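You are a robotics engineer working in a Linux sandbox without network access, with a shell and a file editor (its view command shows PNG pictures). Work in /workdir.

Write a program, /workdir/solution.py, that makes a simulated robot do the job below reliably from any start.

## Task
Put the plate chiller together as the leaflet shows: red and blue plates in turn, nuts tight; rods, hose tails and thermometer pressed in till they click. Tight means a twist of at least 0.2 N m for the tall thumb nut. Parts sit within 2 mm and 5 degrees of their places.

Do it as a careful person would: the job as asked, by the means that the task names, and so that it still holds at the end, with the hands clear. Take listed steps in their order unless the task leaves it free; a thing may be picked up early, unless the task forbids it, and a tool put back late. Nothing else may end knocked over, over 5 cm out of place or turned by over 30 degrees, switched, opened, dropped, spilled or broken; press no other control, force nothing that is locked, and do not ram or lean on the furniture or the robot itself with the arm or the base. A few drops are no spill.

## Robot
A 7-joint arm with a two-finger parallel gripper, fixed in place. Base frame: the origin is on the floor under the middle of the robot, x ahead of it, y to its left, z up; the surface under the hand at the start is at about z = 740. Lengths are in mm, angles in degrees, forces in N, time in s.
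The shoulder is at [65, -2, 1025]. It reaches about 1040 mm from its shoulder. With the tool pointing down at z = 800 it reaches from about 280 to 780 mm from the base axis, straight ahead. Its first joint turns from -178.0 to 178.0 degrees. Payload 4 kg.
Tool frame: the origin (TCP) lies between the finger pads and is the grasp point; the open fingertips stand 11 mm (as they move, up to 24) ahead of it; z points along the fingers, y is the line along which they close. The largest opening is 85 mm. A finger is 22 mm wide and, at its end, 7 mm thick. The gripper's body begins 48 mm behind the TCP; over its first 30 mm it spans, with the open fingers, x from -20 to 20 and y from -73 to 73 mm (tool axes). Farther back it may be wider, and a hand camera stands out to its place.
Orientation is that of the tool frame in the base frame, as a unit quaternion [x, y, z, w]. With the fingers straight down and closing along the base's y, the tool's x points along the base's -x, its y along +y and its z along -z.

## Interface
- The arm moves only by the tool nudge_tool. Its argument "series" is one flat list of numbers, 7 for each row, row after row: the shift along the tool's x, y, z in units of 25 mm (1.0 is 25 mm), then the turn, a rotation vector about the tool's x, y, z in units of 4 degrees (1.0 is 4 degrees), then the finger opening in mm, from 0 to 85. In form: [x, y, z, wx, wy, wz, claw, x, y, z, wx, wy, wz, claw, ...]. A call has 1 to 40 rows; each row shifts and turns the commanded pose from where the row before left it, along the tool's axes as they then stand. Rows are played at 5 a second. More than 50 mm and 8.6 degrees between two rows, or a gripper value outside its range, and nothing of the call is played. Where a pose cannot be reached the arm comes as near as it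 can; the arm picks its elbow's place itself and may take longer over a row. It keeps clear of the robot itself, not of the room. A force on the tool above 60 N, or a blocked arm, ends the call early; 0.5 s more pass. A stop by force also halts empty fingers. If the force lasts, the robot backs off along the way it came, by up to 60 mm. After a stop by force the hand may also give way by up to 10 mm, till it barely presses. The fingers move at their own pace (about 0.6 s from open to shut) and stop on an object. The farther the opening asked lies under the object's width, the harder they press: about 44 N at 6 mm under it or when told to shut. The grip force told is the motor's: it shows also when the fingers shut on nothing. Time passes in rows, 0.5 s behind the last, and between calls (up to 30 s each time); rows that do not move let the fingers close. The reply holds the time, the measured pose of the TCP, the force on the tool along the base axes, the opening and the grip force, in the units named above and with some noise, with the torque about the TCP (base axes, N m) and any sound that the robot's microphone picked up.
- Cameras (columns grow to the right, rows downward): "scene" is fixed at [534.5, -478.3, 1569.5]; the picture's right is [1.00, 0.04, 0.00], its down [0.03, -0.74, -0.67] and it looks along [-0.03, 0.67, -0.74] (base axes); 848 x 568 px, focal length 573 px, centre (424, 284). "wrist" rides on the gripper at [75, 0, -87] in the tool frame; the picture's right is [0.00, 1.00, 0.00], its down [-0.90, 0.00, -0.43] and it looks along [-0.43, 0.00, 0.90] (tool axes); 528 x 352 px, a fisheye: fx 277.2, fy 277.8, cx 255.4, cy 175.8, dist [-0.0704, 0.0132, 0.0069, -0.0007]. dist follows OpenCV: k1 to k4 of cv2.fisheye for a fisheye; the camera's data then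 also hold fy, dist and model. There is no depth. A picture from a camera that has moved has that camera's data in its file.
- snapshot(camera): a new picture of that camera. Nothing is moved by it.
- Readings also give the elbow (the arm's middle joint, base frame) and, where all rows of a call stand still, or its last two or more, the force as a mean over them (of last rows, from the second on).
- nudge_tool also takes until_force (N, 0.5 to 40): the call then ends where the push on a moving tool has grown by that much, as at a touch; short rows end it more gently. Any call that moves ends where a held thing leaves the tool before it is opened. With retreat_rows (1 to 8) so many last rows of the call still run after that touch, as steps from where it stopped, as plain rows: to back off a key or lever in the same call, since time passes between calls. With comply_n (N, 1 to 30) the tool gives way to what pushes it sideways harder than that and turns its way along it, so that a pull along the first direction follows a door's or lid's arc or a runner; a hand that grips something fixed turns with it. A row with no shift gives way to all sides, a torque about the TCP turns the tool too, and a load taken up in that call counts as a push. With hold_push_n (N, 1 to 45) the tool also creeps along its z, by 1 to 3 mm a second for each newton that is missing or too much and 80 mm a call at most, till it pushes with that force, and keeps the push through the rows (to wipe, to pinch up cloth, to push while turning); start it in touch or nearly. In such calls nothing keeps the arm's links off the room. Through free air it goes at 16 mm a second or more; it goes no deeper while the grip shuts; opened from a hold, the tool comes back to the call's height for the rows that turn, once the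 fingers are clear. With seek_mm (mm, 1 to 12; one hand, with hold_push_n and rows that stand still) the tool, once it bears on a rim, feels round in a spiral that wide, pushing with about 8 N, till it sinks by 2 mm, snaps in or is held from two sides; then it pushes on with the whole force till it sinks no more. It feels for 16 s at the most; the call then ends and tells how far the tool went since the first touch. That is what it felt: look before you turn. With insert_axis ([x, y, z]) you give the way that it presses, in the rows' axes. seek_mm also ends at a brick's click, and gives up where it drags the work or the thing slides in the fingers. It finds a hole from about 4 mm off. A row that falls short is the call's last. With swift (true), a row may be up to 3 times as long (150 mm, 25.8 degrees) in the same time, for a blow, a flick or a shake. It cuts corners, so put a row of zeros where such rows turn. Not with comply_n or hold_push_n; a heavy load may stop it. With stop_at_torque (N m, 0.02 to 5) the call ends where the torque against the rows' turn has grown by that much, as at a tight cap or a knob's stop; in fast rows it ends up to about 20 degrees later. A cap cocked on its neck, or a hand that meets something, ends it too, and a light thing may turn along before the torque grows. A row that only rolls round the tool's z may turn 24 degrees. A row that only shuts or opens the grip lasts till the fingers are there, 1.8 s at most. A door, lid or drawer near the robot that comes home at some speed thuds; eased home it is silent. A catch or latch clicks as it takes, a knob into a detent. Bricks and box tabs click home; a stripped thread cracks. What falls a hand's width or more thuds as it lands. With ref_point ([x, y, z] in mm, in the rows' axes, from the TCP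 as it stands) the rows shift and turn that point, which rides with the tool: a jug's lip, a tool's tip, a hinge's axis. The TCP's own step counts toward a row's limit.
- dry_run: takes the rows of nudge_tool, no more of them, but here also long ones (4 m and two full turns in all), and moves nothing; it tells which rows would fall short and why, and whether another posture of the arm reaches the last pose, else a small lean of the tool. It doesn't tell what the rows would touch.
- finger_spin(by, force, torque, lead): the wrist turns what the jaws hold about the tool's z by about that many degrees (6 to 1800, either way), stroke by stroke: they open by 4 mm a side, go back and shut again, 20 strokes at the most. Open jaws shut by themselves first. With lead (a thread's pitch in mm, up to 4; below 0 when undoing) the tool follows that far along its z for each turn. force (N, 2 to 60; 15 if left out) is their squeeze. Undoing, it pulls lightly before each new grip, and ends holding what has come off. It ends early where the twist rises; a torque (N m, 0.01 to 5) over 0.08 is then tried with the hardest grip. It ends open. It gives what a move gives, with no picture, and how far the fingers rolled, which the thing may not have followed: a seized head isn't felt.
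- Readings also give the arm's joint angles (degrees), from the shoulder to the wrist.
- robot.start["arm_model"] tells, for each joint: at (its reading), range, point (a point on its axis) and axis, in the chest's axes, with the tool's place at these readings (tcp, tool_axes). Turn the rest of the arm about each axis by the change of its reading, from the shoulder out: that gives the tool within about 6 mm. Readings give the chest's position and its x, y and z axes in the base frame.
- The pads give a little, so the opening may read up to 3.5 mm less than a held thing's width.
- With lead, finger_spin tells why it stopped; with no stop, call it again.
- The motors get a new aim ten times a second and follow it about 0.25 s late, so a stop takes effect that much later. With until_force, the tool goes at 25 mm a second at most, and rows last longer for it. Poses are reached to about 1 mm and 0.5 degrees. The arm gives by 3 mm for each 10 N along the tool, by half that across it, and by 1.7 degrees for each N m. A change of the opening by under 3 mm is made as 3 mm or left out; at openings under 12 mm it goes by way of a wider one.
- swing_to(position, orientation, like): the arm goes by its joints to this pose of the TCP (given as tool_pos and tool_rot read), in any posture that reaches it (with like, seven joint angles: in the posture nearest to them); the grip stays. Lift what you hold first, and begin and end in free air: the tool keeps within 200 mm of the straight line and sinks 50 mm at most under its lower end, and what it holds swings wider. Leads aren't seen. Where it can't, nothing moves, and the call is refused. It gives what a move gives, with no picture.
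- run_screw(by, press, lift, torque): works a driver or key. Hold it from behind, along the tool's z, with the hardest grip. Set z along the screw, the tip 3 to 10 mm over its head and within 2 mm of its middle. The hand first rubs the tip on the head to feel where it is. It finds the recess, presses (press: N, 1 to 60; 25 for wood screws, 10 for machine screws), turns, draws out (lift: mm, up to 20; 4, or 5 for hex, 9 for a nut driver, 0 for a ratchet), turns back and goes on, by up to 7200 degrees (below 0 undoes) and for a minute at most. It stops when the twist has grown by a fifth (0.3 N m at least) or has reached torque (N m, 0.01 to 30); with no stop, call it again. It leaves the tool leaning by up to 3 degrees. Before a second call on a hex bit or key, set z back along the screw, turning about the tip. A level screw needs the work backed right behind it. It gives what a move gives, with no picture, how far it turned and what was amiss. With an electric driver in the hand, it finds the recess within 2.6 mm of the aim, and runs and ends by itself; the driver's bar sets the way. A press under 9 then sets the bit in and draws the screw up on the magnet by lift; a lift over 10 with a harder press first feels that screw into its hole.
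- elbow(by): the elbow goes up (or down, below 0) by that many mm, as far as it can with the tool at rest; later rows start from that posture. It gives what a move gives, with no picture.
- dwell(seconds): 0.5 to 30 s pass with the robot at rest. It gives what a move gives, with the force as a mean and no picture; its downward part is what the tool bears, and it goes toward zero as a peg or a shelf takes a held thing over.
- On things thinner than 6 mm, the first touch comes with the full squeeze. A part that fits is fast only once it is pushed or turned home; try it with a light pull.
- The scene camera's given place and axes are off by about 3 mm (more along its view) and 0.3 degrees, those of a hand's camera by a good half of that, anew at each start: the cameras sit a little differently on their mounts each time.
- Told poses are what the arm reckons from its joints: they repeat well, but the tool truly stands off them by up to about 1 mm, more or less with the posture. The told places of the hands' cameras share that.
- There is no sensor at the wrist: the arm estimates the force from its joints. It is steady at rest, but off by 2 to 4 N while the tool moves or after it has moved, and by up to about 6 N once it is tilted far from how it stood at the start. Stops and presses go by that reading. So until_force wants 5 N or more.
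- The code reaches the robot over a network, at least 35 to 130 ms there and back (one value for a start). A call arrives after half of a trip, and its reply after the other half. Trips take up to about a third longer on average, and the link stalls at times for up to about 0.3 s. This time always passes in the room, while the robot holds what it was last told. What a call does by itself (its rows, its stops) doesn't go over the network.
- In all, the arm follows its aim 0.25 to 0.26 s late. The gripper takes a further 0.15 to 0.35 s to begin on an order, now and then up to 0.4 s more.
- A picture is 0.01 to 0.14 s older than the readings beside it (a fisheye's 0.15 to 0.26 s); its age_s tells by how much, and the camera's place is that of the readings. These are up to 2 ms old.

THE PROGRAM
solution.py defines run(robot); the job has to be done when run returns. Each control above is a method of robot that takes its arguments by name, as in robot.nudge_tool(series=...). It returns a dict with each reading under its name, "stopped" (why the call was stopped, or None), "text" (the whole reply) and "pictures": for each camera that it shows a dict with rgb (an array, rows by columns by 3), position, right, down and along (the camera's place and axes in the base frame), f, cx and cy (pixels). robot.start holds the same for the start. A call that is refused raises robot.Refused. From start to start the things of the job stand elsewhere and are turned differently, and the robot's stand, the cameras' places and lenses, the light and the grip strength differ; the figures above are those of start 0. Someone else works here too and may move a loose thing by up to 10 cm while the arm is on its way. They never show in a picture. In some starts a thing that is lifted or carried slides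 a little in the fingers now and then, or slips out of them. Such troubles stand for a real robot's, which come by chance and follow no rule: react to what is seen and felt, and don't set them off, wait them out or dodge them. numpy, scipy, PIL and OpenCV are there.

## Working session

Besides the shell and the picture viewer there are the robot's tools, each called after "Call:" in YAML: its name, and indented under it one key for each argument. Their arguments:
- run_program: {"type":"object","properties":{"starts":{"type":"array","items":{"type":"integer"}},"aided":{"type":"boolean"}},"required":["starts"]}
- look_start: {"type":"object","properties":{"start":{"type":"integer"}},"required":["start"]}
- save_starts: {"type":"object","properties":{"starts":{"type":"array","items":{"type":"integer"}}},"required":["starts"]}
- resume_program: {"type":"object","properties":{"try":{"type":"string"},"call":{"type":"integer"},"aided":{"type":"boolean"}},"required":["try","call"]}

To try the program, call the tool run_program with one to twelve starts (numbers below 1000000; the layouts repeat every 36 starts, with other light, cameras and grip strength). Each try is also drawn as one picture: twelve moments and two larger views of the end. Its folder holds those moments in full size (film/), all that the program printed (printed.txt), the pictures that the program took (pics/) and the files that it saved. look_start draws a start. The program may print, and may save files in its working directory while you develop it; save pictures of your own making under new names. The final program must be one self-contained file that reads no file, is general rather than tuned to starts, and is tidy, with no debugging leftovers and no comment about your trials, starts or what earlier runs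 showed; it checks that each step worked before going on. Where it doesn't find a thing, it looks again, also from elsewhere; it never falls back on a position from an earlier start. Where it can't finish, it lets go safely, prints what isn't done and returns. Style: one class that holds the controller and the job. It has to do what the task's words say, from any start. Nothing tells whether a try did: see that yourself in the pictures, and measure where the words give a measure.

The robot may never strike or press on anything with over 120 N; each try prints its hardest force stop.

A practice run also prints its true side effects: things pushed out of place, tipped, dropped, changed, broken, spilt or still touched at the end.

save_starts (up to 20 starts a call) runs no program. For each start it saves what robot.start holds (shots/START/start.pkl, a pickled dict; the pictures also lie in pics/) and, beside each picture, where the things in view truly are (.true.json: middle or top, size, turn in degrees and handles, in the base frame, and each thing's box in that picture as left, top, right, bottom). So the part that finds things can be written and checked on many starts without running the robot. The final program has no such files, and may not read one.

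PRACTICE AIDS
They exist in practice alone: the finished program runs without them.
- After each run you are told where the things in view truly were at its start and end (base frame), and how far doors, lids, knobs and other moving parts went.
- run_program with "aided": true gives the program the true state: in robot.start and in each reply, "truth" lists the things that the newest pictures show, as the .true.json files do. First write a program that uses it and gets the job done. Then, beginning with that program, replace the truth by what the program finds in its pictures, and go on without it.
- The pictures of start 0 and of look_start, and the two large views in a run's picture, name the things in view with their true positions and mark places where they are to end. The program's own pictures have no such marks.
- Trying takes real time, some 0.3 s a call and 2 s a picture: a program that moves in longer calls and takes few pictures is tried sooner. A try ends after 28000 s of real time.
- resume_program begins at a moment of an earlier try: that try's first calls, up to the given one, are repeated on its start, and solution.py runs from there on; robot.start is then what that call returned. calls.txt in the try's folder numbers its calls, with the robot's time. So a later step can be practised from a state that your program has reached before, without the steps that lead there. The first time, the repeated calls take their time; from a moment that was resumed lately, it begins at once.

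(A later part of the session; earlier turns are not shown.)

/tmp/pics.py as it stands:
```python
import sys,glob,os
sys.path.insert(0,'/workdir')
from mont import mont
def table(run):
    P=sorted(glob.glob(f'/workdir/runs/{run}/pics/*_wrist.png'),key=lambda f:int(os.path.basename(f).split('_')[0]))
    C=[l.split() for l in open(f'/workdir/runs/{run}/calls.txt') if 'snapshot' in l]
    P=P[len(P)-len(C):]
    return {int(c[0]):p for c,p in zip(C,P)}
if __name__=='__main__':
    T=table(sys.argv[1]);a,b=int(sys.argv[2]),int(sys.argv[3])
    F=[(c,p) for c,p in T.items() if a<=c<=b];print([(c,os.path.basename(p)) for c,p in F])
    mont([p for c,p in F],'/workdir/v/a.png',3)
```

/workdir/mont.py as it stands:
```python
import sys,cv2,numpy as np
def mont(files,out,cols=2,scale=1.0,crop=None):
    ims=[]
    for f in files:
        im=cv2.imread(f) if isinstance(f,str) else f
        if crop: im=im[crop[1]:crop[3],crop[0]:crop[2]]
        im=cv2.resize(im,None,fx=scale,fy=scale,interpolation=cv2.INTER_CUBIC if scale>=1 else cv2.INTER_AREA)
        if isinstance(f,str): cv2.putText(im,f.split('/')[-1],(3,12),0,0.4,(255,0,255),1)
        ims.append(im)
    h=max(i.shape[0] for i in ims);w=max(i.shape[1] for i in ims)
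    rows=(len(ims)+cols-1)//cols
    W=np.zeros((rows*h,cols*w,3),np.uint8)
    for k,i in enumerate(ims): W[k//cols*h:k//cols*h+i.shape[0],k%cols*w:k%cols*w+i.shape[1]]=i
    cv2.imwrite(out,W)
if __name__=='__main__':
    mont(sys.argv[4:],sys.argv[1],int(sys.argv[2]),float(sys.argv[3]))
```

```bash
cd /workdir; cat dev/src/30_see.py
```

```text
    # ---- Seeing

    def develop(self, picture, pos, axes, opening):
        """A wrist picture with its shades and the pixels that the hand leaves free."""
        rgb = picture['rgb']
        tone = np.log(cv2.GaussianBlur(rgb.astype(np.float32), (0, 0), 1.0) + 8).reshape(-1, 3)
        colour = np.stack([tone[:, 0] - tone[:, 1], tone[:, 2] - tone[:, 1], tone[:, 1]], 1)
        green = (colour[:, 0] < -0.08) & (colour[:, 1] < 0) & (colour[:, 1] > -0.25) & (colour[:, 2] > 4)
        if green.mean() > 0.05 or self.table_colour is None:
            self.table_colour = np.median(colour[green], 0)
        view = SimpleNamespace(eye=np.array(picture['position']), fx=picture['f'], fy=picture['fy'], cx=picture['cx'],
                               cy=picture['cy'], dist=list(picture['dist']), shades=shades(rgb, self.table_colour),
                               lens=np.array([picture['right'], picture['down'], picture['along']]).T)
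        rows, columns = np.indices(rgb.shape[:2])
        view.free = np.uint8(np.hypot(columns - view.cx, rows - view.cy) < 0.97 * view.fx)
        self.paint(view, view.free, [points @ axes.T + pos for points in hand_pieces(round(opening))[:11]], 0)
        return view

    def paint(self, view, image, point_sets, value):
        for points in point_sets:
            hull = cv2.convexHull(np.int32(np.round(project(view, self.mount, points))))
            cv2.fillConvexPoly(image, hull, value)

    def free_pixels(self, view, covering):
        free = view.free.copy()
        for part in covering:
            self.paint(view, free, [points @ part.axes.T + part.pos for points in pieces(part.kind)], 0)
        return cv2.erode(free, np.ones((3, 3), np.uint8)).astype(np.float32)

    def merged(self, views, shade, points, covering=()):
        """A shade at a sheet of points, merged over the views."""
        total, weights = np.zeros(points.shape[:2], np.float32), np.full(points.shape[:2], 1e-9, np.float32)
        for view in views:
            pixels = np.float32(project(view, self.mount, points))
            ray = camera_pose(view, self.mount)[0] - points
            weight = cv2.remap(self.free_pixels(view, covering), pixels, None, cv2.INTER_LINEAR)
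            weight *= (400 * ray[..., 2] / (ray ** 2).sum(-1)) ** 3
            total += weight * cv2.remap(view.shades[shade], pixels, None, cv2.INTER_LINEAR)
            weights += weight
        return total / weights

    def overhead(self, views, shade, height, window, cell, covering=()):
        """A shade on a level plane within the window (x, y, x, y)."""
        return self.merged(views, shade, plane(window, height, cell), covering)

    def measure_lines(self, part, view, reach, covering):
        """Where the picture shows the part's lines: their points, directions across, places that way, clearness."""
        eye = camera_pose(view, self.mount)[0]
        lines = outline(part, eye)
        local = np.concatenate([line[0] for line in lines])
        index = np.concatenate([np.full(len(line[0]), i) for i, line in enumerate(lines)])
        points = local @ part.axes.T + part.pos
        pixels = project(view, self.mount, points)
        along = project(view, self.mount, points + np.concatenate([line[1] for line in lines]) @ part.axes.T) - pixels
        across = unit(along) @ [[0, 1], [-1, 0]]
        sight = points + unit(eye - points) * np.r_[1.5, 3:90:4][:, None, None]
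        seen = (sample(self.free_pixels(view, covering), pixels) > 0.9) & (gap(sight, part).min(0) > -0.25)
        for other in self.parts:
            if other is not part and other is not self.held and level_distance(other.pos, part.pos) < 130:
                seen &= gap(sight, other).min(0) > -1.0
        steps = np.arange(-reach - 0.5, reach + 0.6, 0.5)
        zoom = max(1.0, 190 / np.linalg.norm(eye - centre(part)))
        probes = pixels[:, None] + zoom * steps[:, None] * across[:, None]
        strength = np.zeros(probes.shape[:2])
        for shade, cord in {line[2:] for line in lines}:
            use = seen & np.isin(index, [i for i, line in enumerate(lines) if line[2:] == (shade, cord)])
            side = across[use, None] * (max(1.5, 2.5 * view.fx / np.linalg.norm(eye - part.pos)) if cord else 1.0)

            def rise(name):
                return sample(view.shades[name], probes[use] - side) - sample(view.shades[name], probes[use] + side)

            if cord:
                image = view.shades[shade]
                strength[use] = (2 * sample(image, probes[use]) - sample(image, probes[use] - side)
                                 - sample(image, probes[use] + side))
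            elif shade == 'any':
                strength[use] = np.sqrt(rise('light') ** 2 + 4 * rise('u') ** 2 + 4 * rise('v') ** 2)
            else:
                strength[use] = rise(shade)
        inner = strength[:, 1:-1]
        peaks = (inner >= strength[:, :-2]) & (inner > strength[:, 2:])
        best = np.argmax(peaks * np.sqrt(np.maximum(inner, 0)) * np.exp(-(steps[1:-1] / reach) ** 2), 1) + 1
        rows = np.arange(len(best))
        before, peak, after = (strength[rows, best + i] for i in (-1, 0, 1))
        offset = steps[best] + 0.25 * np.clip((after - before) / (2 * peak - before - after + 1e-9), -1, 1)
        clear = np.clip(peak / 0.15 - 0.2, 0, 1) * peaks[rows, best - 1]
        return local[seen], across[seen] / zoom, (offset + (pixels * across).sum(1) / zoom)[seen], clear[seen]

    def fit(self, part, views, doubt=(5, 5, 0, 0, 0, 5), reach=(5, 3, 2, 2), covering=(), riders=(), calibrate=False):
        """Shifts and turns the part and its riders, each way within its doubt, till their lines lie on the pictures'."""
        scale = np.r_[doubt, np.array([3, 3, 3, 0.3, 0.3, 0.3]) * calibrate]
        group = [(member, member.pos, member.axes) for member in (part, *riders)]
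        hub, mount, loose = centre(part), self.mount, np.flatnonzero(scale)

        def shifted(points, change):
            return hub + change[:3] * scale[:3] + (points - hub) @ turn(change[3:6] * scale[3:6]).T

        def misses(change):
            lens = mount + change[6:] * scale[6:]
            return np.concatenate([(project(view, lens, shifted(points, change)) * across).sum(1) - found
                                   for view, points, across, found, _ in lines])

        change, part.match = np.zeros(12), 0.0
        for pixels in reach:
            lines = [(view, local @ axes.T + pos, *rest) for view, (member, pos, axes) in product(views, group)
                     for local, *rest in [self.measure_lines(member, view, pixels, covering)]]
            clear = np.concatenate([line[4] for line in lines])
            if len(clear) < 12:
                return 0.0
            miss = misses(change)
            slopes = np.stack([(misses(change + 0.01 * np.eye(12)[i]) - miss) / 0.01 for i in loose], 1)
            step = np.zeros(len(loose))
            for _ in range(5):
                weight = 0.4 * clear / (1 + ((miss + slopes @ step) / (0.3 * pixels)) ** 2) ** 2
                step = -np.linalg.solve(slopes.T * weight @ slopes + np.eye(len(loose)),
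                                        slopes.T * weight @ miss + change[loose])
            change[loose] += step
            self.mount = mount + change[6:] * scale[6:]
            for member, pos, axes in group:
                member.pos, member.axes = shifted(pos, change), turn(change[3:6] * scale[3:6]) @ axes
        part.match = float(np.sum(clear * np.exp(-(misses(change) / 0.9) ** 2)) / (len(clear) + 6))
        return part.match

    def views_of(self, place, views, count=3):
        """The nearest views that show the place."""
        showing = [view for view in views if sample(view.free, project(view, self.mount, place[None]))[0]]
        return sorted(showing, key=lambda view: np.linalg.norm(camera_pose(view, self.mount)[0] - place))[:count]

    def candidates(self, kind, colour, views, window, covering, count, rest, support):
        """Places where the part's shade has its shape: score, place, heading."""
        tilt, anchor = rest
        cell = 3.0 if kind in ('base', 'block', 'cover') else 2.0

        def lying(yaw):
            return resting(kind, np.zeros(2), yawed(yaw) @ turn([0, tilt, 0]), support, colour, anchor)

        image = self.overhead(views, SHADES.get(kind, colour), point_of(lying(0), 0, 0, anchor)[2], window, cell, covering)
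        best, best_yaw = np.zeros(image.shape, np.float32), np.zeros(image.shape)
        for yaw in range(0, 180, 4) if kind in BOXES else range(0, 360, 20) if tilt % 180 else [0]:
            score = cv2.filter2D(image, -1, stencil(lying(yaw), cell), borderType=cv2.BORDER_CONSTANT)
            best_yaw[score > best] = yaw
            best = np.maximum(best, score)
        best *= self.on_table(window, cell)
        for _ in range(count):
            _, score, _, (column, row) = cv2.minMaxLoc(best)
            if score > LEAST_SCORE[kind]:
                yield score, window[:2] + cell * np.array([column, row]), best_yaw[row, column]
            cv2.circle(best, (column, row), int((60 if kind in BOXES else 20) / cell), 0, -1)

    def find(self, kind, colour, views, window, count=1, rests=None, support=TABLE, covering=None):
        """Up to so many parts of a kind in the window that are not known yet, best first."""
        covering = self.parts if covering is None else covering
        found = []
        for tilt, anchor in rests or RESTS[kind]:
            round_from_above = kind not in BOXES and not tilt % 180
            turns = 1 if round_from_above else {'block': 2, 'rod': 2, 'tail': 2, 'nut': 8, 'thermometer': 12}.get(kind, 1)
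            shifts = {'block': (0, -12, 12), 'rod': (0, -8, 8)}.get(kind, (0,))
            for score, place, yaw in self.candidates(kind, colour, views, window, covering, count + 1, (tilt, anchor), support):
                near = self.views_of(np.r_[place, support + 15], views)
                trials = [resting(kind, place + shift * yawed(yaw)[:2, 0], yawed(yaw + 360 * i / turns) @ turn([0, tilt, 0]),
                                  support, colour, anchor) for i, shift in product(range(turns), shifts)]
                for part in trials if near else []:
                    if kind == 'thermometer':
                        self.fit(part, near, (5, 5, 0, 0, 0, 15), (8, 5, 3), covering)
                    self.fit(part, near, (4, 4, 0, 0, 0, 0 if round_from_above else 10), covering=covering)
                part = max(trials, key=lambda trial: trial.match)
                part.score = score
                if part.match > LEAST_MATCH[kind] and not self.is_known(part):
                    found.append(part)
        return spaced(found, lambda part: -part.score * part.match)[:count]

    def is_known(self, part):
        return any(other.kind == part.kind and other.colour == part.colour
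                   and np.linalg.norm(centre(other) - centre(part)) < 6 for other in self.parts)

    def unexplained(self, view, part):
        """The view with the part's tint only: blind off the table and where a known thing shows that tint too."""
        tint, layers = TINTS.get(part.kind, part.colour), []
        for other in self.parts[2:]:
            for index, points in enumerate(pieces(other.kind)):
                ground = BLIND if other.kind in ALIKE[tint] or other.colour == tint and other.kind != 'rack' else PLAIN
                if other.kind in SIMILAR[tint] and index < len(BOXES[other.kind]):
                    ground = SIMILAR_GROUND
                layers.append((points @ other.axes.T + other.pos, ground))
        border = np.linspace(self.table_outline, np.roll(self.table_outline, -1, 0), 30, axis=1).reshape(-1, 2)
        pixels = project(view, self.mount, border @ np.eye(2, 3) + TABLE * UP)
        grounds = cv2.erode(cv2.fillPoly(np.zeros_like(view.free), [np.int32(pixels)], PLAIN), np.ones((7, 7)))
        leaflet, noted, change = self.changes_on_leaflet(view)
        grounds[self.free_pixels(view, [self.foot]) == 0] = BLIND
        grounds[leaflet] = np.where(noted, PLAIN, BLIND)[leaflet]
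        for points, ground in sorted(layers, key=lambda layer: layer[0][:, 2].max()):
            self.paint(view, grounds, [points], ground)
        similar = cv2.dilate(np.uint8(grounds * view.free == SIMILAR_GROUND), np.ones((5, 5))) > 0
        shade, light = np.float32(view.shades[tint] * np.where(leaflet, change, 1)), view.shades['light'][similar]
        if similar.any():
            light = light / np.median(light)
            finer = {'grey': (light - 1.2) / 0.4, 'wood': view.shades['brass'][similar] * (light > 0.5)}
            shade[similar] *= np.clip(finer.get(tint, 1), 0, 1)
        return SimpleNamespace(**{**vars(view), 'shades': {'tint': shade, 'all': np.ones_like(shade)},
                                  'free': cv2.erode(view.free * (grounds != BLIND), np.ones((3, 3)))})

    def stands_out(self, part, views):
        """How much more of the unexplained tint there is on the part than beside it."""
        def share(points):
            sheet = (points @ part.axes.T + centre(part))[None]
            tint, seen = (self.merged(views, shade, sheet).mean() for shade in ('tint', 'all'))
            return tint / (0.8 * seen + 0.2)

        inside, beside, _ = probes(part.kind, part.colour)
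        return share(inside) - 0.7 * share(beside)

    def blots(self, part, views, window):
        """The places in the window that show most of the unexplained tint."""
        size = np.abs(probes(part.kind, part.colour)[0]).max()
        image = np.max([gaussian_filter(self.overhead(views, 'tint', TABLE + height, window, 4.0), size / 10)
                        for height in (10, 40, 70)], 0) * self.on_table(window, 4.0)
        least = max(0.4 * image.max(), 0.01)
        for _ in range(3):
            _, score, _, spot = cv2.minMaxLoc(image)
            if score > least:
                yield window[:2] + 4.0 * np.array(spot)
            cv2.circle(image, spot, int(size / 3), 0, -1)

    def hunt(self, part, views, place):
        """Poses near the place, at any height and slant, in which the part covers the tint and is clear of the rest."""
        inside, beside, body = probes(part.kind, part.colour)
        size, cell, random = np.abs(body).max(), 3.0, np.random.default_rng(part.searches)
        grid = np.stack([plane(around(place, 1.4 * size + 20), z, cell) for z in np.arange(TABLE - 6, TABLE + 135, cell)], 2)
        tint = np.stack([self.merged(views, 'tint', grid[:, :, level]) for level in range(grid.shape[2])], 2)
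        solid = grid[..., 2] < TABLE - 1
        for other in self.parts:
            if level_distance(other.pos, place) < 2 * size + 200:
                solid |= np.logical_or.accumulate(gap(grid, other)[..., ::-1] < -1.5, 2)[..., ::-1]

        def mean_at(volume, points):
            index = np.int32(np.round((hubs[..., None, :] + points @ np.swapaxes(axes, -1, -2) - grid[0, 0, 0]) / cell))
            x, y, z = np.moveaxis(np.clip(index, 0, np.array(volume.shape)[[1, 0, 2]] - 1), -1, 0)
            return volume[y, x, z].mean(-1)

        count = 6000
        angles = np.c_[random.uniform(0, 360, count), random.choice([tilt for tilt, _ in RESTS[part.kind]], count),
                       random.uniform(0, 360, count) * random.integers(0, 2, count)]
        axes = Rotation.from_euler('ZYX', angles, degrees=True).as_matrix()[:, None]
        hubs = np.c_[random.normal(place, size / 5 + 3, (count, 2)), TABLE + random.uniform(0, 100, count)][:, None]
        for share, keep in ((0.25, 100), (0.2, 60), (0.15, 40), (0.1, 24), (0.07, 16), (0.05, 10), (0.03, 8), (0.02, 8)):
            soft = gaussian_filter(tint, 0.4 * share * size / cell)
            scores = mean_at(soft, inside) - 0.7 * mean_at(soft, beside) - 2 * soft.max() * mean_at(solid, body)
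            best = np.argsort(-scores.max(1))[:keep]
            hubs, axes = (poses[best, scores[best].argmax(1), None] for poses in (hubs, axes))
            steps = random.normal(0, 1, (keep, 40, 6)) * np.linspace(0, 0.6 * share, 40)[:, None]
            hubs = hubs + steps[..., :3] * (size + 20)
            axes = Rotation.from_rotvec(1.5 * steps[..., 3:].reshape(-1, 3)).as_matrix().reshape(keep, 40, 3, 3) @ axes
        trials = [thing(part.kind, hub - pose @ middle(part.kind), pose, part.colour)
                  for hub, own in zip(hubs[:, 0], axes[:, 0]) for pose in (own, own @ turn([180, 0, 0]))
                  if part.kind not in BOXES or pose[2, 2] > -0.2]
        if part.kind in ('nut', 'thermometer'):
            trials += [self.settled(resting(part.kind, hubs[0, 0], yawed(yaw) @ turn([0, tilt, 0]), TABLE))
                       for tilt in (0, 42, 80, 180) for yaw in (range(0, 360, 30) if tilt % 180 else [0])]
        return trials

    def settled(self, part):
        """The part, raised from the table to where it would come to rest on the things there."""
        points = surface(part) + np.arange(0, 110, 1.5)[:, None, None] * UP
        blocked = np.any([(gap(points, other) < -1).mean(1) > 0.04 for other in self.parts if other is not self.leaflet], 0)
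        part.pos = part.pos + 1.5 * np.flatnonzero(np.r_[True, blocked])[-1] * UP
        return part

    def contact(self, part):
        """How far the part would float, and how far be inside other things; an upright one may stand in a hole or round a pin."""
        points = surface(part)
        near = [other for other in self.parts if level_distance(other.pos, part.pos) < 300]
        gaps = np.min([points[:, 2] - TABLE] + [gap(points, other) for other in near], 0)
        floating = min([gaps.min()] + [gap(surface(other), part).min() for other in near])
        return floating, -np.percentile(gaps, 30 if part.axes[2, 2] > 0.97 else 0)

    def on_table(self, window, cell):
        mask = np.zeros(plane(window, 0, cell).shape[:2], np.uint8)
        cv2.fillConvexPoly(mask, np.int32((self.table_outline - window[:2]) / cell), 1)
        return cv2.dilate(mask, np.ones((7, 7), np.uint8))

    def find_table(self, views):
        window = around(self.shoulder, 1000)
        green = np.uint8(self.overhead(views, 'table', TABLE, window, 5.0) > 0.6)
        green = cv2.morphologyEx(cv2.morphologyEx(green, cv2.MORPH_OPEN, np.ones((3, 3))), cv2.MORPH_CLOSE, np.ones((9, 9)))
        border = max(cv2.findContours(green, cv2.RETR_EXTERNAL, cv2.CHAIN_APPROX_NONE)[0], key=cv2.contourArea)
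        self.table_outline = cv2.convexHull(border)[:, 0] * 5.0 + window[:2]
        self.table_axis = unit(max(np.diff(cv2.boxPoints(cv2.minAreaRect(border)), axis=0), key=np.linalg.norm))

    def table_window(self):
        return np.r_[self.table_outline.min(0) - 30, self.table_outline.max(0) + 30]

    def find_leaflet(self, views):
        """The leaflet, by its lower edge: a long pale strip with the table before it and at both ends."""
        window, cell = self.table_window(), 4.0
        pale = self.overhead(views, 'grey', TABLE + 8, window, cell)
        green = self.overhead(views, 'table', TABLE + 8, window, cell)
        grid = np.stack(np.meshgrid(*[np.arange(-62, 63) * cell] * 2), -1)
        best = (0, None)
        for yaw in range(0, 360, 2):
            x, y = np.moveaxis(grid @ yawed(yaw)[:2, :2], -1, 0)
            strip = (abs(x) < 210) & (y > 2) & (y < 26)
            front = (abs(x) < 210) & (y < -2) & (y > -18)
            ends = (abs(x) > 216) & (abs(x) < 240) & (abs(y) < 20)
            score = (cv2.filter2D(pale, -1, np.float32(strip / strip.sum()))
                     * cv2.filter2D(green, -1, np.float32(front / front.sum() + 0.5 * ends / ends.sum())))
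            _, top, _, spot = cv2.minMaxLoc(score)
            if top > best[0]:
                best = top, thing('leaflet', np.r_[window[:2] + cell * np.array(spot), TABLE], yawed(yaw) @ turn([-28.7, 0, 0]))
        return best[1]

    def note_print(self, views):
        """Sharpens where the leaflet stands, and notes how its lower part looks."""
        self.fit(self.leaflet, self.views_of(self.leaflet.pos, views), (8, 8, 0, 0, 0, 3), (8, 5, 3, 2))
        x, z = np.meshgrid(np.arange(-216, 217), np.arange(-8, PRINT_HEIGHT))
        sheet = np.dstack([x, 0 * x, z]) @ self.leaflet.axes.T + self.leaflet.pos
        self.first_print = {shade: self.merged(views, shade, sheet, self.parts[2:]) for shade in PRINT_CHANGE}

    def changes_on_leaflet(self, view):
        """The pixels that show the leaflet, those that show its noted part, and how much that has changed in each."""
        eye = (camera_pose(view, self.mount)[0] - self.leaflet.pos) @ self.leaflet.axes
        way = rays(view, self.mount) @ self.leaflet.axes
        x, _, z = np.moveaxis(eye - way * eye[1] / np.maximum(way[..., 1:2], 1e-6), -1, 0)
        first = {shade: cv2.remap(image, np.float32(np.dstack([x + 216, z + 8])), None, cv2.INTER_LINEAR)
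                 for shade, image in self.first_print.items()}
        noted, change = first['dark'] < -0.02, np.zeros(x.shape)
        for shade, least in PRINT_CHANGE.items() if (noted * view.free).any() else ():
            now, then = view.shades[shade], np.where(noted, first[shade], view.shades[shade])
            now = now - np.median((now - then)[noted * view.free > 0])
            beyond = np.maximum(now - cv2.dilate(then, np.ones((3, 3))), cv2.erode(then, np.ones((3, 3))) - now)
            change = np.maximum(change, np.clip(beyond / least - 1, 0, 1))
        return (abs(x) < 216) & (z > -7) & (z < 305), noted, change
```

```bash
cd /workdir; cat dev/src/40_look.py
```

```text
    # ---- Looking about

    def look(self):
        self.read(self.robot.dwell(seconds=0.5))
        return self.develop(self.robot.snapshot(camera='wrist')['pictures']['wrist'], self.pos, self.axes, self.opening)

    def look_at(self, place, twist=0, distance=220.0, aside=0.0):
        """A picture of the place from above, with the camera's side turned about that far from outwards."""
        azimuth = heading(place - self.shoulder)
        for farther, turned, lean in sorted(product((0, 60, 120), range(-135, 136, 45), (0, 15, 30, 45)),
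                                            key=lambda way: way[0] + abs(way[1] - twist) + 2 * way[2]):
            axes = facing(azimuth + turned, lean)
            eye = place - axes @ ((distance + farther) * np.array([-0.24, 0, 0.97]) + [0, aside, 0])
            pos = self.within_reach(eye - axes @ CAMERA_AT, axes)
            if (np.linalg.norm(pos + axes @ CAMERA_AT - eye) < 50 and self.workable(pos, axes) is not None
                    and self.room(pos, axes, 85, self.load()) > 20 and pos[2] > TABLE + 90
                    and gap(np.linspace(place, eye, 80)[3:], self.leaflet).min() > 5):
                self.travel(pos, axes, None if self.held else 85)
                return self.look()
        raise RuntimeError('there is no free view of the place')

    def sector(self):
        """The directions from the arm's column between which the scene camera shows the green table."""
        view = self.robot.start['pictures']['scene']
        angles, radii = np.meshgrid(np.arange(-170, 171.0), np.arange(250, 800, 10.0))
        points = self.shoulder * [1, 1, 0] + np.stack([radii * np.cos(np.radians(angles)), radii * np.sin(np.radians(angles)),
                                                       np.full_like(radii, TABLE)], -1)
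        x, y, z = np.moveaxis((points - view['position']) @ np.array([view['right'], view['down'], view['along']]).T, -1, 0)
        pixels = np.stack([x, y], -1) * view['f'] / np.maximum(z, 1e-3)[..., None] + [view['cx'], view['cy']]
        red, green, blue = (sample(cv2.blur(view['rgb'][..., i].astype(np.float32), (3, 3)), pixels) for i in range(3))
        table = cv2.erode(np.uint8((green > 1.12 * red) & (green > 1.03 * blue) & (green > 30)), np.ones((3, 3))) > 0
        return np.percentile(angles[table], [1, 99]) if table.sum() > 500 else np.array([-80.0, 80.0])

    def overview(self, shift=0.0):
        """Pictures of the whole table from high up, in an outer and an inner arc."""
        low, high = self.table_sector
        views = []
        for out, height, lean, angles in ((630, 1180, 28, np.linspace(high - 18, low + 18, 4)),
                                          (400, 1150, 18, np.linspace(low + 28, high - 28, 3))):
            for angle in angles + shift:
                axes = facing(angle, lean)
                pos = self.shoulder * [1, 1, 0] + yawed(angle) @ [out, 0, height] - axes @ CAMERA_AT
                if self.table_outline is None and not views:
                    self.swing(pos, axes)
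                self.travel(pos, axes, None if self.held else 85)
                views.append(self.look())
        return views

    def survey(self):
        """Finds the leaflet and the kit, and how the wrist camera sits on its mount."""
        self.table_sector = self.sector()
        self.base = self.block = self.cover = None
        views = self.overview()
        self.find_table(views)
        self.leaflet = self.find_leaflet(views)
        self.foot = thing('foot', self.leaflet.pos, yawed(heading(self.leaflet.axes[:, 0])))
        self.parts = [self.leaflet, self.foot]
        self.note_print(views)
        for shift in (12, -12, None):
            if self.cover is None and not self.take_stock(views, KIT[:1]):
                views += self.calibrate()
            missing = self.take_stock(views)
            if not missing or shift is None:
                break
            views += self.overview(shift)
        self.note_print(views)
        if missing:
            print('Not seen so far:', ', '.join(missing))
        if self.base is None or self.cover is None:
            raise RuntimeError('the base or the pressure plate is not to be seen')

    def take_stock(self, views, kit=KIT):
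        """Adds the parts of the kit that are not known yet; tells which are still missing."""
        missing = []
        for kind, colour, count in kit:
            def lacking():
                return count - sum(part.kind == kind and part.colour == colour for part in self.parts)

            self.parts += self.in_block(kind, views)[:lacking()]
            for rests in (RESTS.get(kind)[:1], RESTS[kind]):
                if lacking():
                    self.parts += self.find(kind, colour, views, self.table_window(), lacking(), rests,
                                            RACK_TOP if kind == 'plate' else TABLE)
            if lacking():
                missing.append(name_of(kind, colour))
            elif kind in ('base', 'block', 'cover'):
                setattr(self, kind, next(part for part in self.parts if part.kind == kind))
        self.parts = [part for part in self.parts if part.kind != 'rack']
        for colour in SOCKETS:
            plates = [part for part in self.parts if part.kind == 'plate' and part.colour == colour]
            if plates:
                ends = max(product(plates, plates), key=lambda pair: level_distance(pair[0].pos, pair[1].pos))
                self.parts.append(resting('rack', (ends[0].pos + ends[1].pos) / 2, plates[0].axes, TABLE, colour))
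        return missing

    def in_block(self, kind, views):
        """The rods or the thermometer that stand in holes of the block and are not known yet, best first."""
        found = [thing(kind, point_of(self.block, *hole), self.block.axes) for hole in BLOCK_HOLES.get(kind, []) if self.block]
        for part in found:
            near = self.views_of(centre(part), views)
            if near:
                self.fit(part, near, (1.5, 1.5, 0, 0, 0, 0) if kind == 'rod' else (4, 4, 1, 2, 2, 0))
        return sorted((part for part in found if part.match > LEAST_MATCH[kind] and not self.is_known(part)),
                      key=lambda part: -part.match)

    def calibrate(self):
        """Looks at the pressure plate from three sides; what the views disagree on is the camera's offset."""
        for _ in range(3):
            views = [self.look_at(self.cover.pos, twist, distance) for twist, distance in ((-90, 215), (0, 280), (90, 215))]
            mount = self.mount
            if self.fit(self.cover, views, reach=(8, 6, 4, 3, 2, 2), calibrate=True) > 0.5:
                return views
            self.mount = mount
            self.search(self.cover)
        raise RuntimeError('the views of the pressure plate do not agree')

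    def confirm(self, part, view, riders=()):
        """Sharpens the place of the part and its riders from a new picture, if it is still about where it was."""
        before, best = copy(part), copy(part)
        small = part.kind not in BOXES
        doubt = (3, 3, 0, 0, 0, 0 if small and abs(part.axes[2, 2]) > 0.99 else 1 if riders else 4)
        starts = [(0 * UP, (5, 3, 2, 2)), (0 * UP, (10, 7, 4, 3, 2, 2))]
        starts += [(3.5 * yawed(angle)[:, 0], (5, 3, 2, 2)) for angle in range(0, 360, 90) if small]
        best.match = least = LEAST_MATCH[part.kind] * (0.85 if part.kind in ('nut', 'thermometer') else 1)
        for shift, reach in starts:
            if best.match < (0.55 if small else 0.45):
                self.carry_along(part, thing(part.kind, before.pos + shift, before.axes), riders)
                match = self.fit(part, [view], doubt, reach, [self.held] if self.held else [], riders)
                if match > best.match and np.linalg.norm(part.pos - before.pos) < (9 if small else 7):
                    best = copy(part)
        self.carry_along(part, best, riders)
        part.match = best.match
        return best.match > least

    def search(self, part):
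        """Finds a part that was moved or dropped: round its last place, else on the whole table."""
        place, aside = np.r_[centre(part)[:2], TABLE + 15], (0, 1, -1)[part.searches % 3]
        self.parts = [other for other in self.parts if other is not part]
        try:
            views = self.views_round(place, (45 * aside - 70, 45 * aside + 70), 290)
            leads = self.find_anywhere(part, views, around(place, 230))
            if leads and leads[0].score > 0.35 and not part.searches and level_distance(centre(leads[0]), place) < 60:
                finds = leads[:1]
            else:
                finds = self.follow_up(part, [lead for lead in leads if lead.score > 0.12], aside)
            if not any(map(is_certain, finds)):
                views += self.overview(8 * aside)
                leads = [lead for lead in self.find_anywhere(part, views, self.table_window())
                         if all(level_distance(centre(lead), centre(find)) > 40 for find in finds)]
                finds += self.follow_up(part, leads, aside)
            if not finds:
                raise RuntimeError(f'a {name_of(part.kind, part.colour)} is not to be seen')
            found = max(finds, key=lambda find: find.score)
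            if found.kind == 'rod' and found.axes[:, 2] @ (part.axes[:, 2] + 2 * UP) < -0.8:
                swap_ends(found)
            for other in self.parts:
                if other.kind == found.kind == 'plate' and not other.fixed and gap(centre(found), other) < 0:
                    other.pos, other.axes, other.seen = part.pos, part.axes, False
            part.stays = part.searches > 0 and found.match > 0.4 and np.linalg.norm(found.pos - part.pos) < 5
            lift = 0 if found.axes[2, 2] > 0.97 else np.clip(self.contact(found)[1], 0, 3)
            part.kind, part.pos, part.axes = found.kind, found.pos + lift * UP, found.axes
            part.match, part.seen = found.match, True
        finally:
            part.searches += 1
            self.parts.append(part)

    def follow_up(self, part, leads, aside):
        """Looks at the best leads from close by, till one is certain; gives what is found at them."""
        finds, large = [], part.kind in BOXES
        for lead in leads[:2]:
            if not any(map(is_certain, finds)):
                views = self.views_round(centre(lead), (-100, 45 * aside, 100), 250 if large else 205 - 20 * aside)
                close = self.find_anywhere(part, views, around(centre(lead), 130 if large else 70), [lead])
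                finds += [find for find in close[:1] if find.score > 0.1]
        return finds

    def views_round(self, place, twists, distance):
        """Pictures of a place from several sides, as far as the camera gets there."""
        views = []
        for twist in twists:
            try:
                views.append(self.look_at(place, twist, distance))
            except RuntimeError:
                self.back_off()
        return views

    def find_anywhere(self, part, views, window, leads=()):
        """Finds of a lost part, the best first; a plate whose gasket does not show may lie upside down."""
        for holder in [other for other in self.parts if other.kind in ('block', 'rack')]:
            self.refind(holder, views)
        found = []
        for kind in PLATES if part.kind in PLATES else [part.kind]:
            if not any(map(is_certain, found)):
                sought = thing(kind, part.pos, part.axes, part.colour)
                sought.searches = part.searches
                found += [find for find in self.find_lost(sought, views, window, [lead for lead in leads if lead.kind == kind])
                          if all(level_distance(find.pos, other.pos) > 50 or other.score < 0.15 for other in found)]
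        return spaced(found, lambda find: -find.score)

    def find_lost(self, part, views, window, leads):
        """Finds of a part on the table or a rack, in a hole, or anyhow on other things; the best first."""
        kind, colour = part.kind, part.colour
        odd = [self.unexplained(view, part) for view in views]
        found = self.find(kind, colour, views, window, 2) + self.in_block(kind, views)
        found += self.find(kind, colour, views, window, 2, support=RACK_TOP, covering=[]) if kind == 'plate' else []
        trials = [copy(trial) for trial in [*found, *leads]]
        if self.seat is not None and self.seat.kind == kind:
            trials += [thing(kind, self.seat.pos + rise * UP, self.seat.axes, colour) for rise in (0, 6)]
        for place in self.blots(part, odd, window):
            near = self.views_of(np.r_[place, TABLE + 40], odd, 4)
            trials += self.hunt(part, near, place) if near else []
        for trial in found:
            trial.match *= 1.2
        found = self.ranked(found + self.fitting(trials, views), odd)
        for stage in range(3 if leads else 1):
            if found and kind not in BOXES and found[0].match < 0.55:
                found = self.ranked(found + self.fitting(self.tumbled(found[0], stage + 3 * part.searches), views), odd)
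        return found

    def fitting(self, trials, views):
        """Those of the poses, at any height and slant, whose lines can be brought onto the pictures'."""
        for trial in trials:
            near, trial.match = self.views_of(centre(trial), views, 4), 0.0
            if near and self.fit(trial, near, (6, 6, 8, 10, 10, 10), (8, 5, 3) if trial.kind in BOXES else (5, 3)):
                self.fit(trial, near, (2, 2, 3, 4, 4, 4), (3, 2, 2))
        return [trial for trial in trials if trial.match > 0.8 * LEAST_MATCH[trial.kind]]

    def ranked(self, finds, views):
        """The best find at each place, by its lines, its tint and how it rests; the best first."""
        for find in finds:
            find.score = find.match * self.stands_out(find, views) / max(1, max(self.contact(find)) / 3)
        return spaced([find for find in finds if find.score > 0.05 and not self.is_known(find)], lambda find: -find.score)

    def tumbled(self, part, seed):
        """The part turned at random about its middle: to tilts like those at which it can lie, and a little off its own."""
        random, trials = np.random.default_rng(seed), []
        for yaw in np.arange(0, 360, 9) + random.uniform(0, 9):
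            tilt = random.choice([tilt for tilt, _ in RESTS[part.kind] if tilt % 180]) + random.normal(0, 8)
            for axes in (yawed(yaw) @ turn([0, tilt, 0]), turn(random.uniform(12, 30) * yawed(yaw)[:, 0]) @ part.axes):
                trials.append(thing(part.kind, random.normal(centre(part), 3) - axes @ middle(part.kind), axes, part.colour))
        return trials

    def refind(self, holder, views):
        """Sharpens where the block or a rack lies, and looks round for a block that is not there any more."""
        near, parts, now = self.views_of(centre(holder), views), self.parts, copy(holder)
        riders = [part for part in parts if holder is self.block and part.kind in BLOCK_HOLES and part.axes[2, 2] > 0.97
                  and gap(part.pos + UP, holder) < 0]
        self.parts = [part for part in parts if not any(part is other for other in [holder] + riders)]
        if near and self.fit(now, near, (6, 6, 0, 0, 0, 3), (8, 5, 3, 2)) < 0.6 and holder is self.block:
            for block in self.find('block', None, views, around(holder.pos, 230), covering=[self.leaflet]):
                now = block if block.match > max(0.55, now.match + 0.1) else now
        self.parts = parts
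        if near and now.match > 0.4:
            self.carry_along(holder, now, riders)

    def carry_along(self, holder, now, riders):
        """Moves the holder to its new pose, and what rides on it likewise."""
        rotation, origin = turn(turn_vector(now.axes @ holder.axes.T)), holder.pos
        for part in [holder] + [rider for rider in riders if rider is not holder]:
            part.pos, part.axes = now.pos + rotation @ (part.pos - origin), rotation @ part.axes

    def sight_chiller(self, view):
        """Sharpens where the chiller stands; if it is not there any more, finds it again and tells so."""
        riders = [part for part in self.parts if part.fixed]
        showing = [part for part in riders if part.kind in ('cover', 'nut')]
        before, back = copy(self.base), (self.aim, self.aim_axes, self.claw)
        if self.confirm(self.base, view, showing):
            now = copy(self.base)
            self.carry_along(self.base, before, showing)
            self.carry_along(self.base, now, riders)
            return True
        views = [self.look_at(before.pos, 0, 330, aside) for aside in (-120, 120)]
        self.carry_along(self.base, self.find_chiller(views, riders), riders)
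        if level_distance(self.base.pos, before.pos) > 3 or angle_between(self.base.axes[:, 0], before.axes[:, 0]) > 2:
            return False
        self.travel(*back)
        return True

    def find_chiller(self, views, riders):
        """Where the base stands, with all that is on it already."""
        before, found = copy(self.base), []
        for score, place, yaw in self.candidates('base', None, views, around(before.pos, 280), [self.leaflet], 3,
                                                 RESTS['base'][0], TABLE):
            trial = thing('base', np.r_[place, TABLE], before.axes @ yawed(wrap(yaw - heading(before.axes[:, 0]), 180)))
            self.carry_along(self.base, trial, riders)
            if self.fit(self.base, views) > LEAST_MATCH['base']:
                found.append((score * self.base.match, copy(self.base)))
            self.carry_along(self.base, trial, [])
            self.carry_along(self.base, before, riders)
        if not found:
            raise RuntimeError('the base is not to be seen')
        return max(found, key=lambda find: find[0])[1]

    def sight_cover(self):
        """Measures from two sides how the pressure plate lies on the stack."""
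        views = [self.look_at(self.cover.pos, twist, 200) for twist in (-90, 90)]
        if self.sight_chiller(views[0]):
            self.fit(self.base, views, (2, 2, 0, 0, 0, 1), riders=[self.cover])
            self.fit(self.base, views, (1, 1, 0, 0, 0, 1))
            self.fit(self.cover, views, (1.5, 1.5, 2, 0, 0, 1))

    def sight_hold(self, view):
        """Measures how the part sits in the fingers, where it may have slid down and then swung round their tips."""
        def fitted(slide, swung):
            rotation = turn(swung * self.axes[:, 1])
            trial = thing(part.kind, tips + rotation @ (taken - slide * UP - tips), rotation @ axes, part.colour)
            self.fit(trial, [view], (1, 1, 2, 4, 4, 0) if swung else HOLD_DOUBT[part.kind])
            trial.score = trial.match - 0.002 * slide - 0.15 * bool(swung)
            return trial

        part, tips = self.held, self.pos + (fingertip(self.opening) - 4) * self.axes[:, 2]
        taken, axes = self.pos + self.axes @ self.first_hold[0], self.axes @ self.first_hold[1]
        best = max((fitted(slide, 0) for slide in range(0, 22, 3)), key=lambda trial: trial.score)
        if part.kind not in BOXES and (best.score < 0.25 or np.linalg.norm(best.pos - taken) > 9):
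            best = max([best] + [fitted(*way) for way in product(range(9, 22, 3), (-28, -14, 14, 28))],
                       key=lambda trial: trial.score)
        part.match = best.match
        if best.score > 0.2:
            part.pos, part.axes = best.pos, best.axes
            self.hold(part)
```

```bash
cd /workdir; python3 /tmp/pics.py 026_start148 1110 1158; cp v/a.png v/b.png; python3 /tmp/pics.py 026_start149 1160 1228; tail -75 runs/026_start149/calls.txt | tr '\n' ';' | sed 's/ s nudge_tool//g'
```

```text
[(1113, '1178_wrist.png'), (1127, '1192_wrist.png'), (1134, '1199_wrist.png'), (1142, '1207_wrist.png')]
[(1162, '1228_wrist.png'), (1165, '1231_wrist.png'), (1168, '1234_wrist.png'), (1171, '1237_wrist.png'), (1176, '1242_wrist.png'), (1179, '1245_wrist.png'), (1182, '1248_wrist.png'), (1188, '1254_wrist.png'), (1203, '1269_wrist.png'), (1212, '1279_wrist.png')]
1154 1816.6 s snapshot;1155 1821.2;1156 1822.3 s dwell;1157 1822.4 s snapshot;1158 1842.7;1159 1845.2 s swing_to;1160 1849.3;1161 1850.4 s dwell;1162 1850.4 s snapshot;1163 1853.2;1164 1854.3 s dwell;1165 1854.3 s snapshot;1166 1857.2;1167 1858.2 s dwell;1168 1858.3 s snapshot;1169 1861.2;1170 1862.2 s dwell;1171 1862.3 s snapshot;1172 1863.1;1173 1865.4 s swing_to;1174 1867.9;1175 1869.0 s dwell;1176 1869.0 s snapshot;1177 1871.4;1178 1872.5 s dwell;1179 1872.5 s snapshot;1180 1874.9;1181 1876.0 s dwell;1182 1876.0 s snapshot;1183 1897.5;1184 1899.9 s swing_to;1185 1904.1;1186 1905.6;1187 1906.7 s dwell;1188 1906.7 s snapshot;1189 1907.7;1190 1910.3;1191 1912.3;1192 1913.3;1193 1918.9;1194 1921.3;1195 1922.0;1196 1923.4;1197 1924.5;1198 1926.7;1199 1929.4 s swing_to;1200 1935.2;1201 1936.8;1202 1937.8 s dwell;1203 1937.9 s snapshot;1204 1938.7;1205 1940.5;1206 1942.3;1207 1943.3;1208 1945.2;1209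 1947.5 s swing_to;1210 1949.9;1211 1950.9 s dwell;1212 1951.0 s snapshot;1213 1952.5;1214 1953.3;1215 1955.1;1216 1958.3;1217 1959.1;1218 1960.6;1219 1961.6;1220 1963.3;1221 1964.1;1222 1966.4;1223 1970.3;1224 1974.6;1225 1975.3;1226 1976.7;1227 1977.4;1228 1978.8;
```

View /workdir/v/b.png

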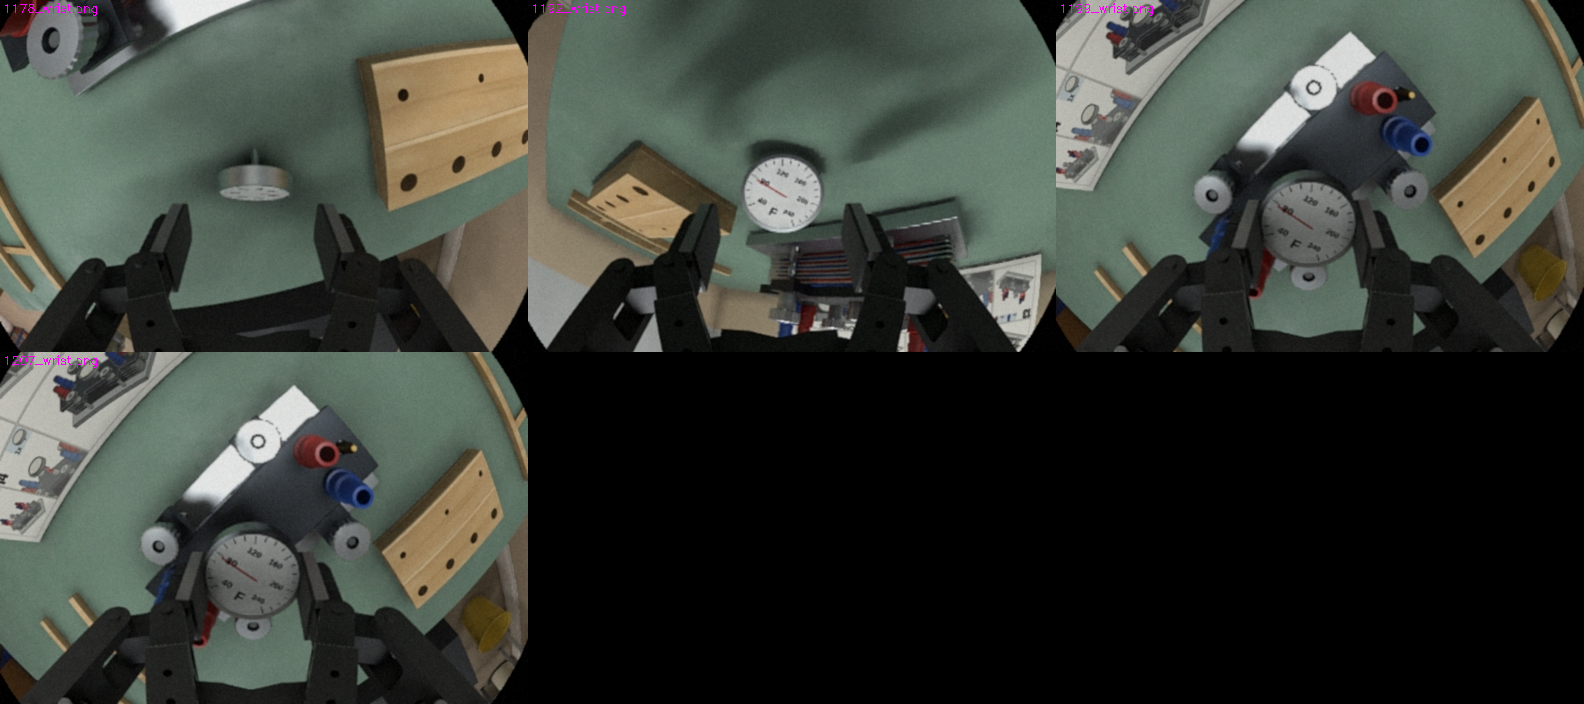

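View /workdir/v/a.png

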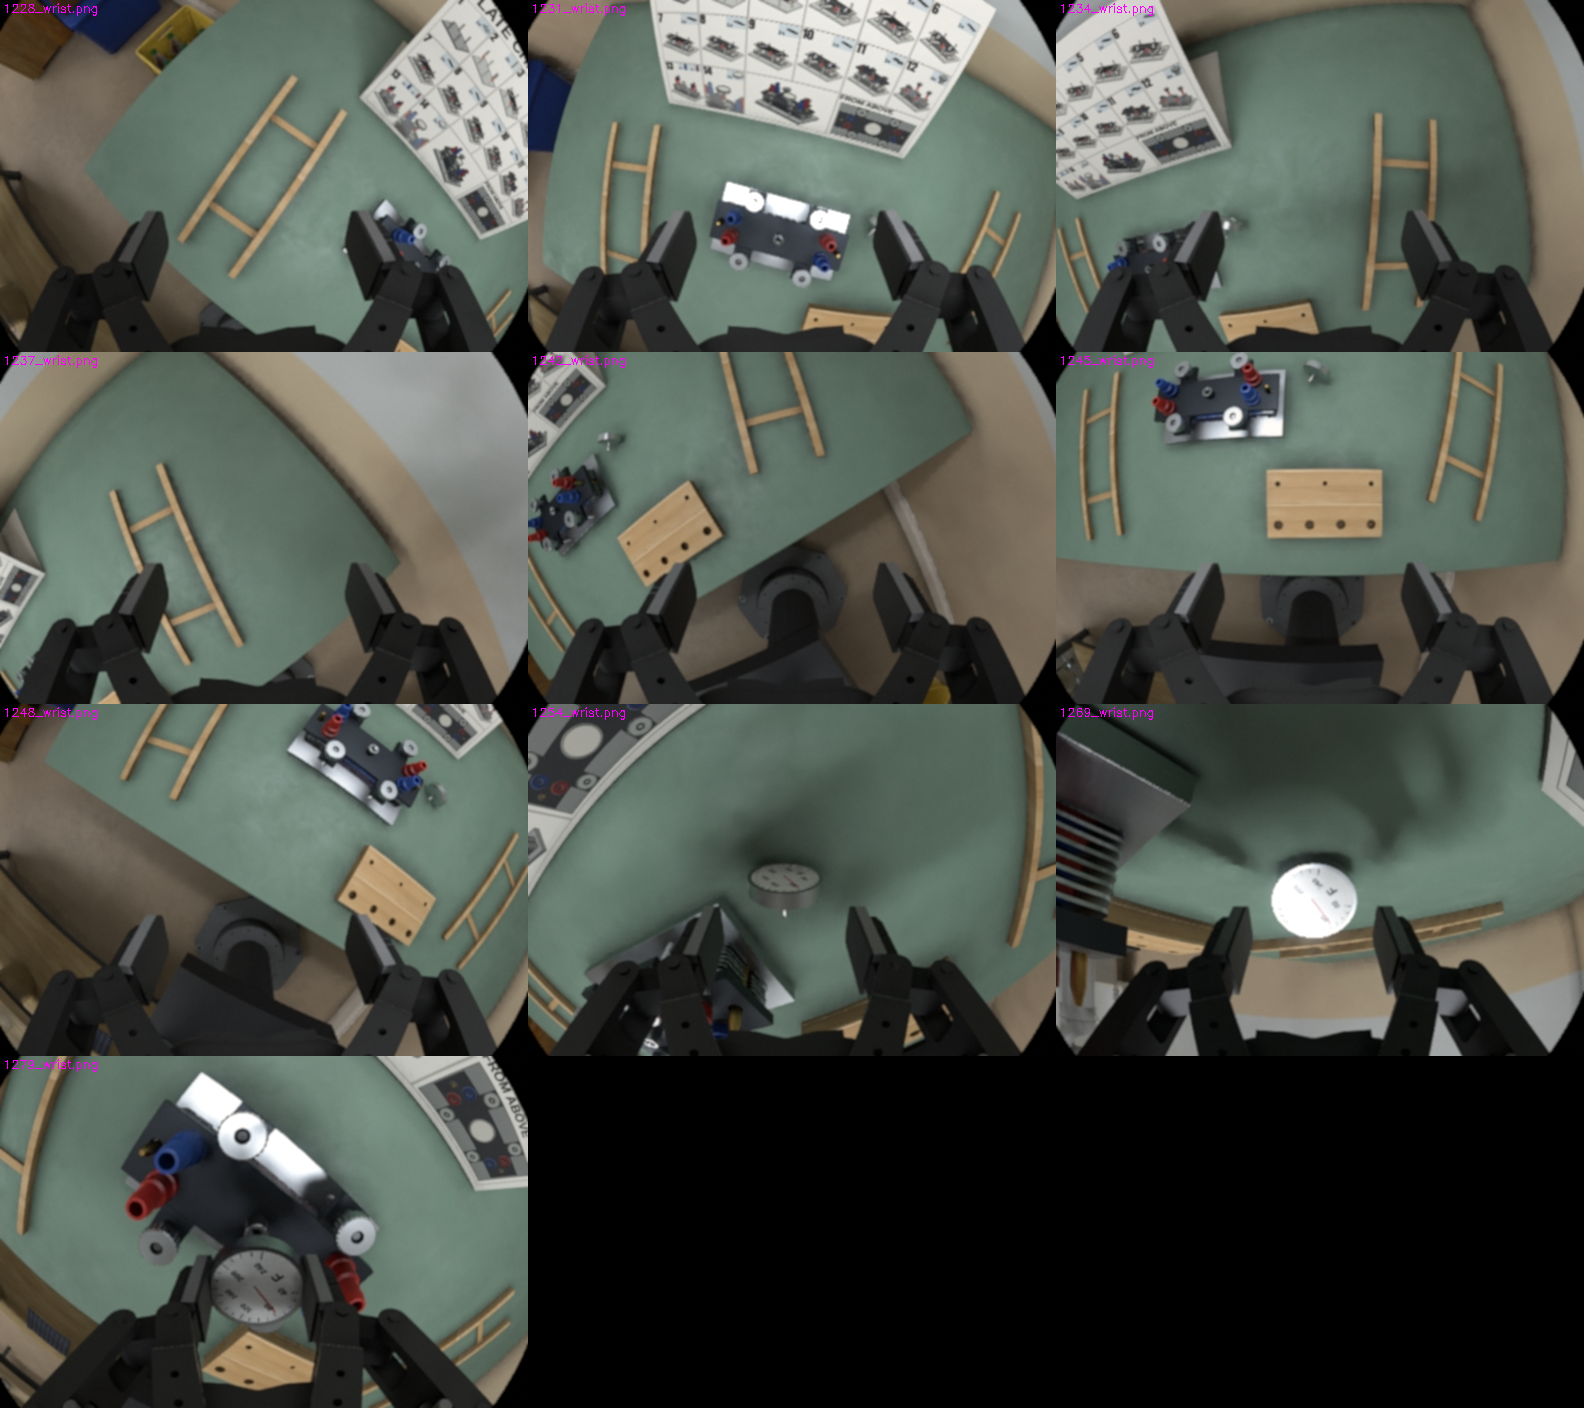

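```bash
cd /workdir; python3 /tmp/pics.py 026_start149 1085 1160; sed -n 1085,1160p runs/026_start149/calls.txt | tr '\n' ';' | sed 's/ s nudge_tool//g'; ls runs/026_start149
```

```text
[(1102, '1166_wrist.png'), (1107, '1171_wrist.png'), (1112, '1176_wrist.png'), (1117, '1181_wrist.png'), (1120, '1184_wrist.png'), (1126, '1191_wrist.png'), (1139, '1204_wrist.png'), (1144, '1209_wrist.png'), (1149, '1214_wrist.png'), (1154, '1219_wrist.png'), (1157, '1222_wrist.png')]
1085 1632.6;1086 1634.7;1087 1636.1;1088 1636.8;1089 1638.6;1090 1639.5;1091 1640.3;1092 1642.0;1093 1642.8;1094 1645.0;1095 1649.1;1096 1650.1;1097 1650.8;1098 1652.2;1099 1652.9;1100 1658.9;1101 1660.0 s dwell;1102 1660.0 s snapshot;1103 1660.8;1104 1663.0 s swing_to;1105 1671.1;1106 1672.2 s dwell;1107 1672.2 s snapshot;1108 1687.9;1109 1690.6 s swing_to;1110 1698.7;1111 1699.8 s dwell;1112 1699.8 s snapshot;1113 1700.8;1114 1703.3 s swing_to;1115 1707.9;1116 1709.0 s dwell;1117 1709.0 s snapshot;1118 1713.6;1119 1714.7 s dwell;1120 1714.8 s snapshot;1121 1743.9;1122 1746.3 s swing_to;1123 1748.7;1124 1750.3;1125 1751.3 s dwell;1126 1751.4 s snapshot;1127 1752.4;1128 1754.0;1129 1755.3;1130 1756.3;1131 1758.9;1132 1761.6;1133 1762.5;1134 1763.8;1135 1765.0;1136 1765.9;1137 1772.7;1138 1773.7 s dwell;1139 1773.8 s snapshot;1140 1774.6;1141 1777.3 s swing_to;1142 1785.5;1143 1786.5 s dwell;1144 1786.6 s snapshot;1145 1795.6;1146 1798.2 s swing_to;1147 1806.3;1148 1807.4 s dwell;1149 1807.4 s snapshot;1150 1808.4;1151 1811.0 s swing_to;1152 1815.5;1153 1816.6 s dwell;1154 1816.6 s snapshot;1155 1821.2;1156 1822.3 s dwell;1157 1822.4 s snapshot;1158 1842.7;1159 1845.2 s swing_to;1160 1849.3;calls.txt
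film
film.png
pics
printed.txt
solution.py
```

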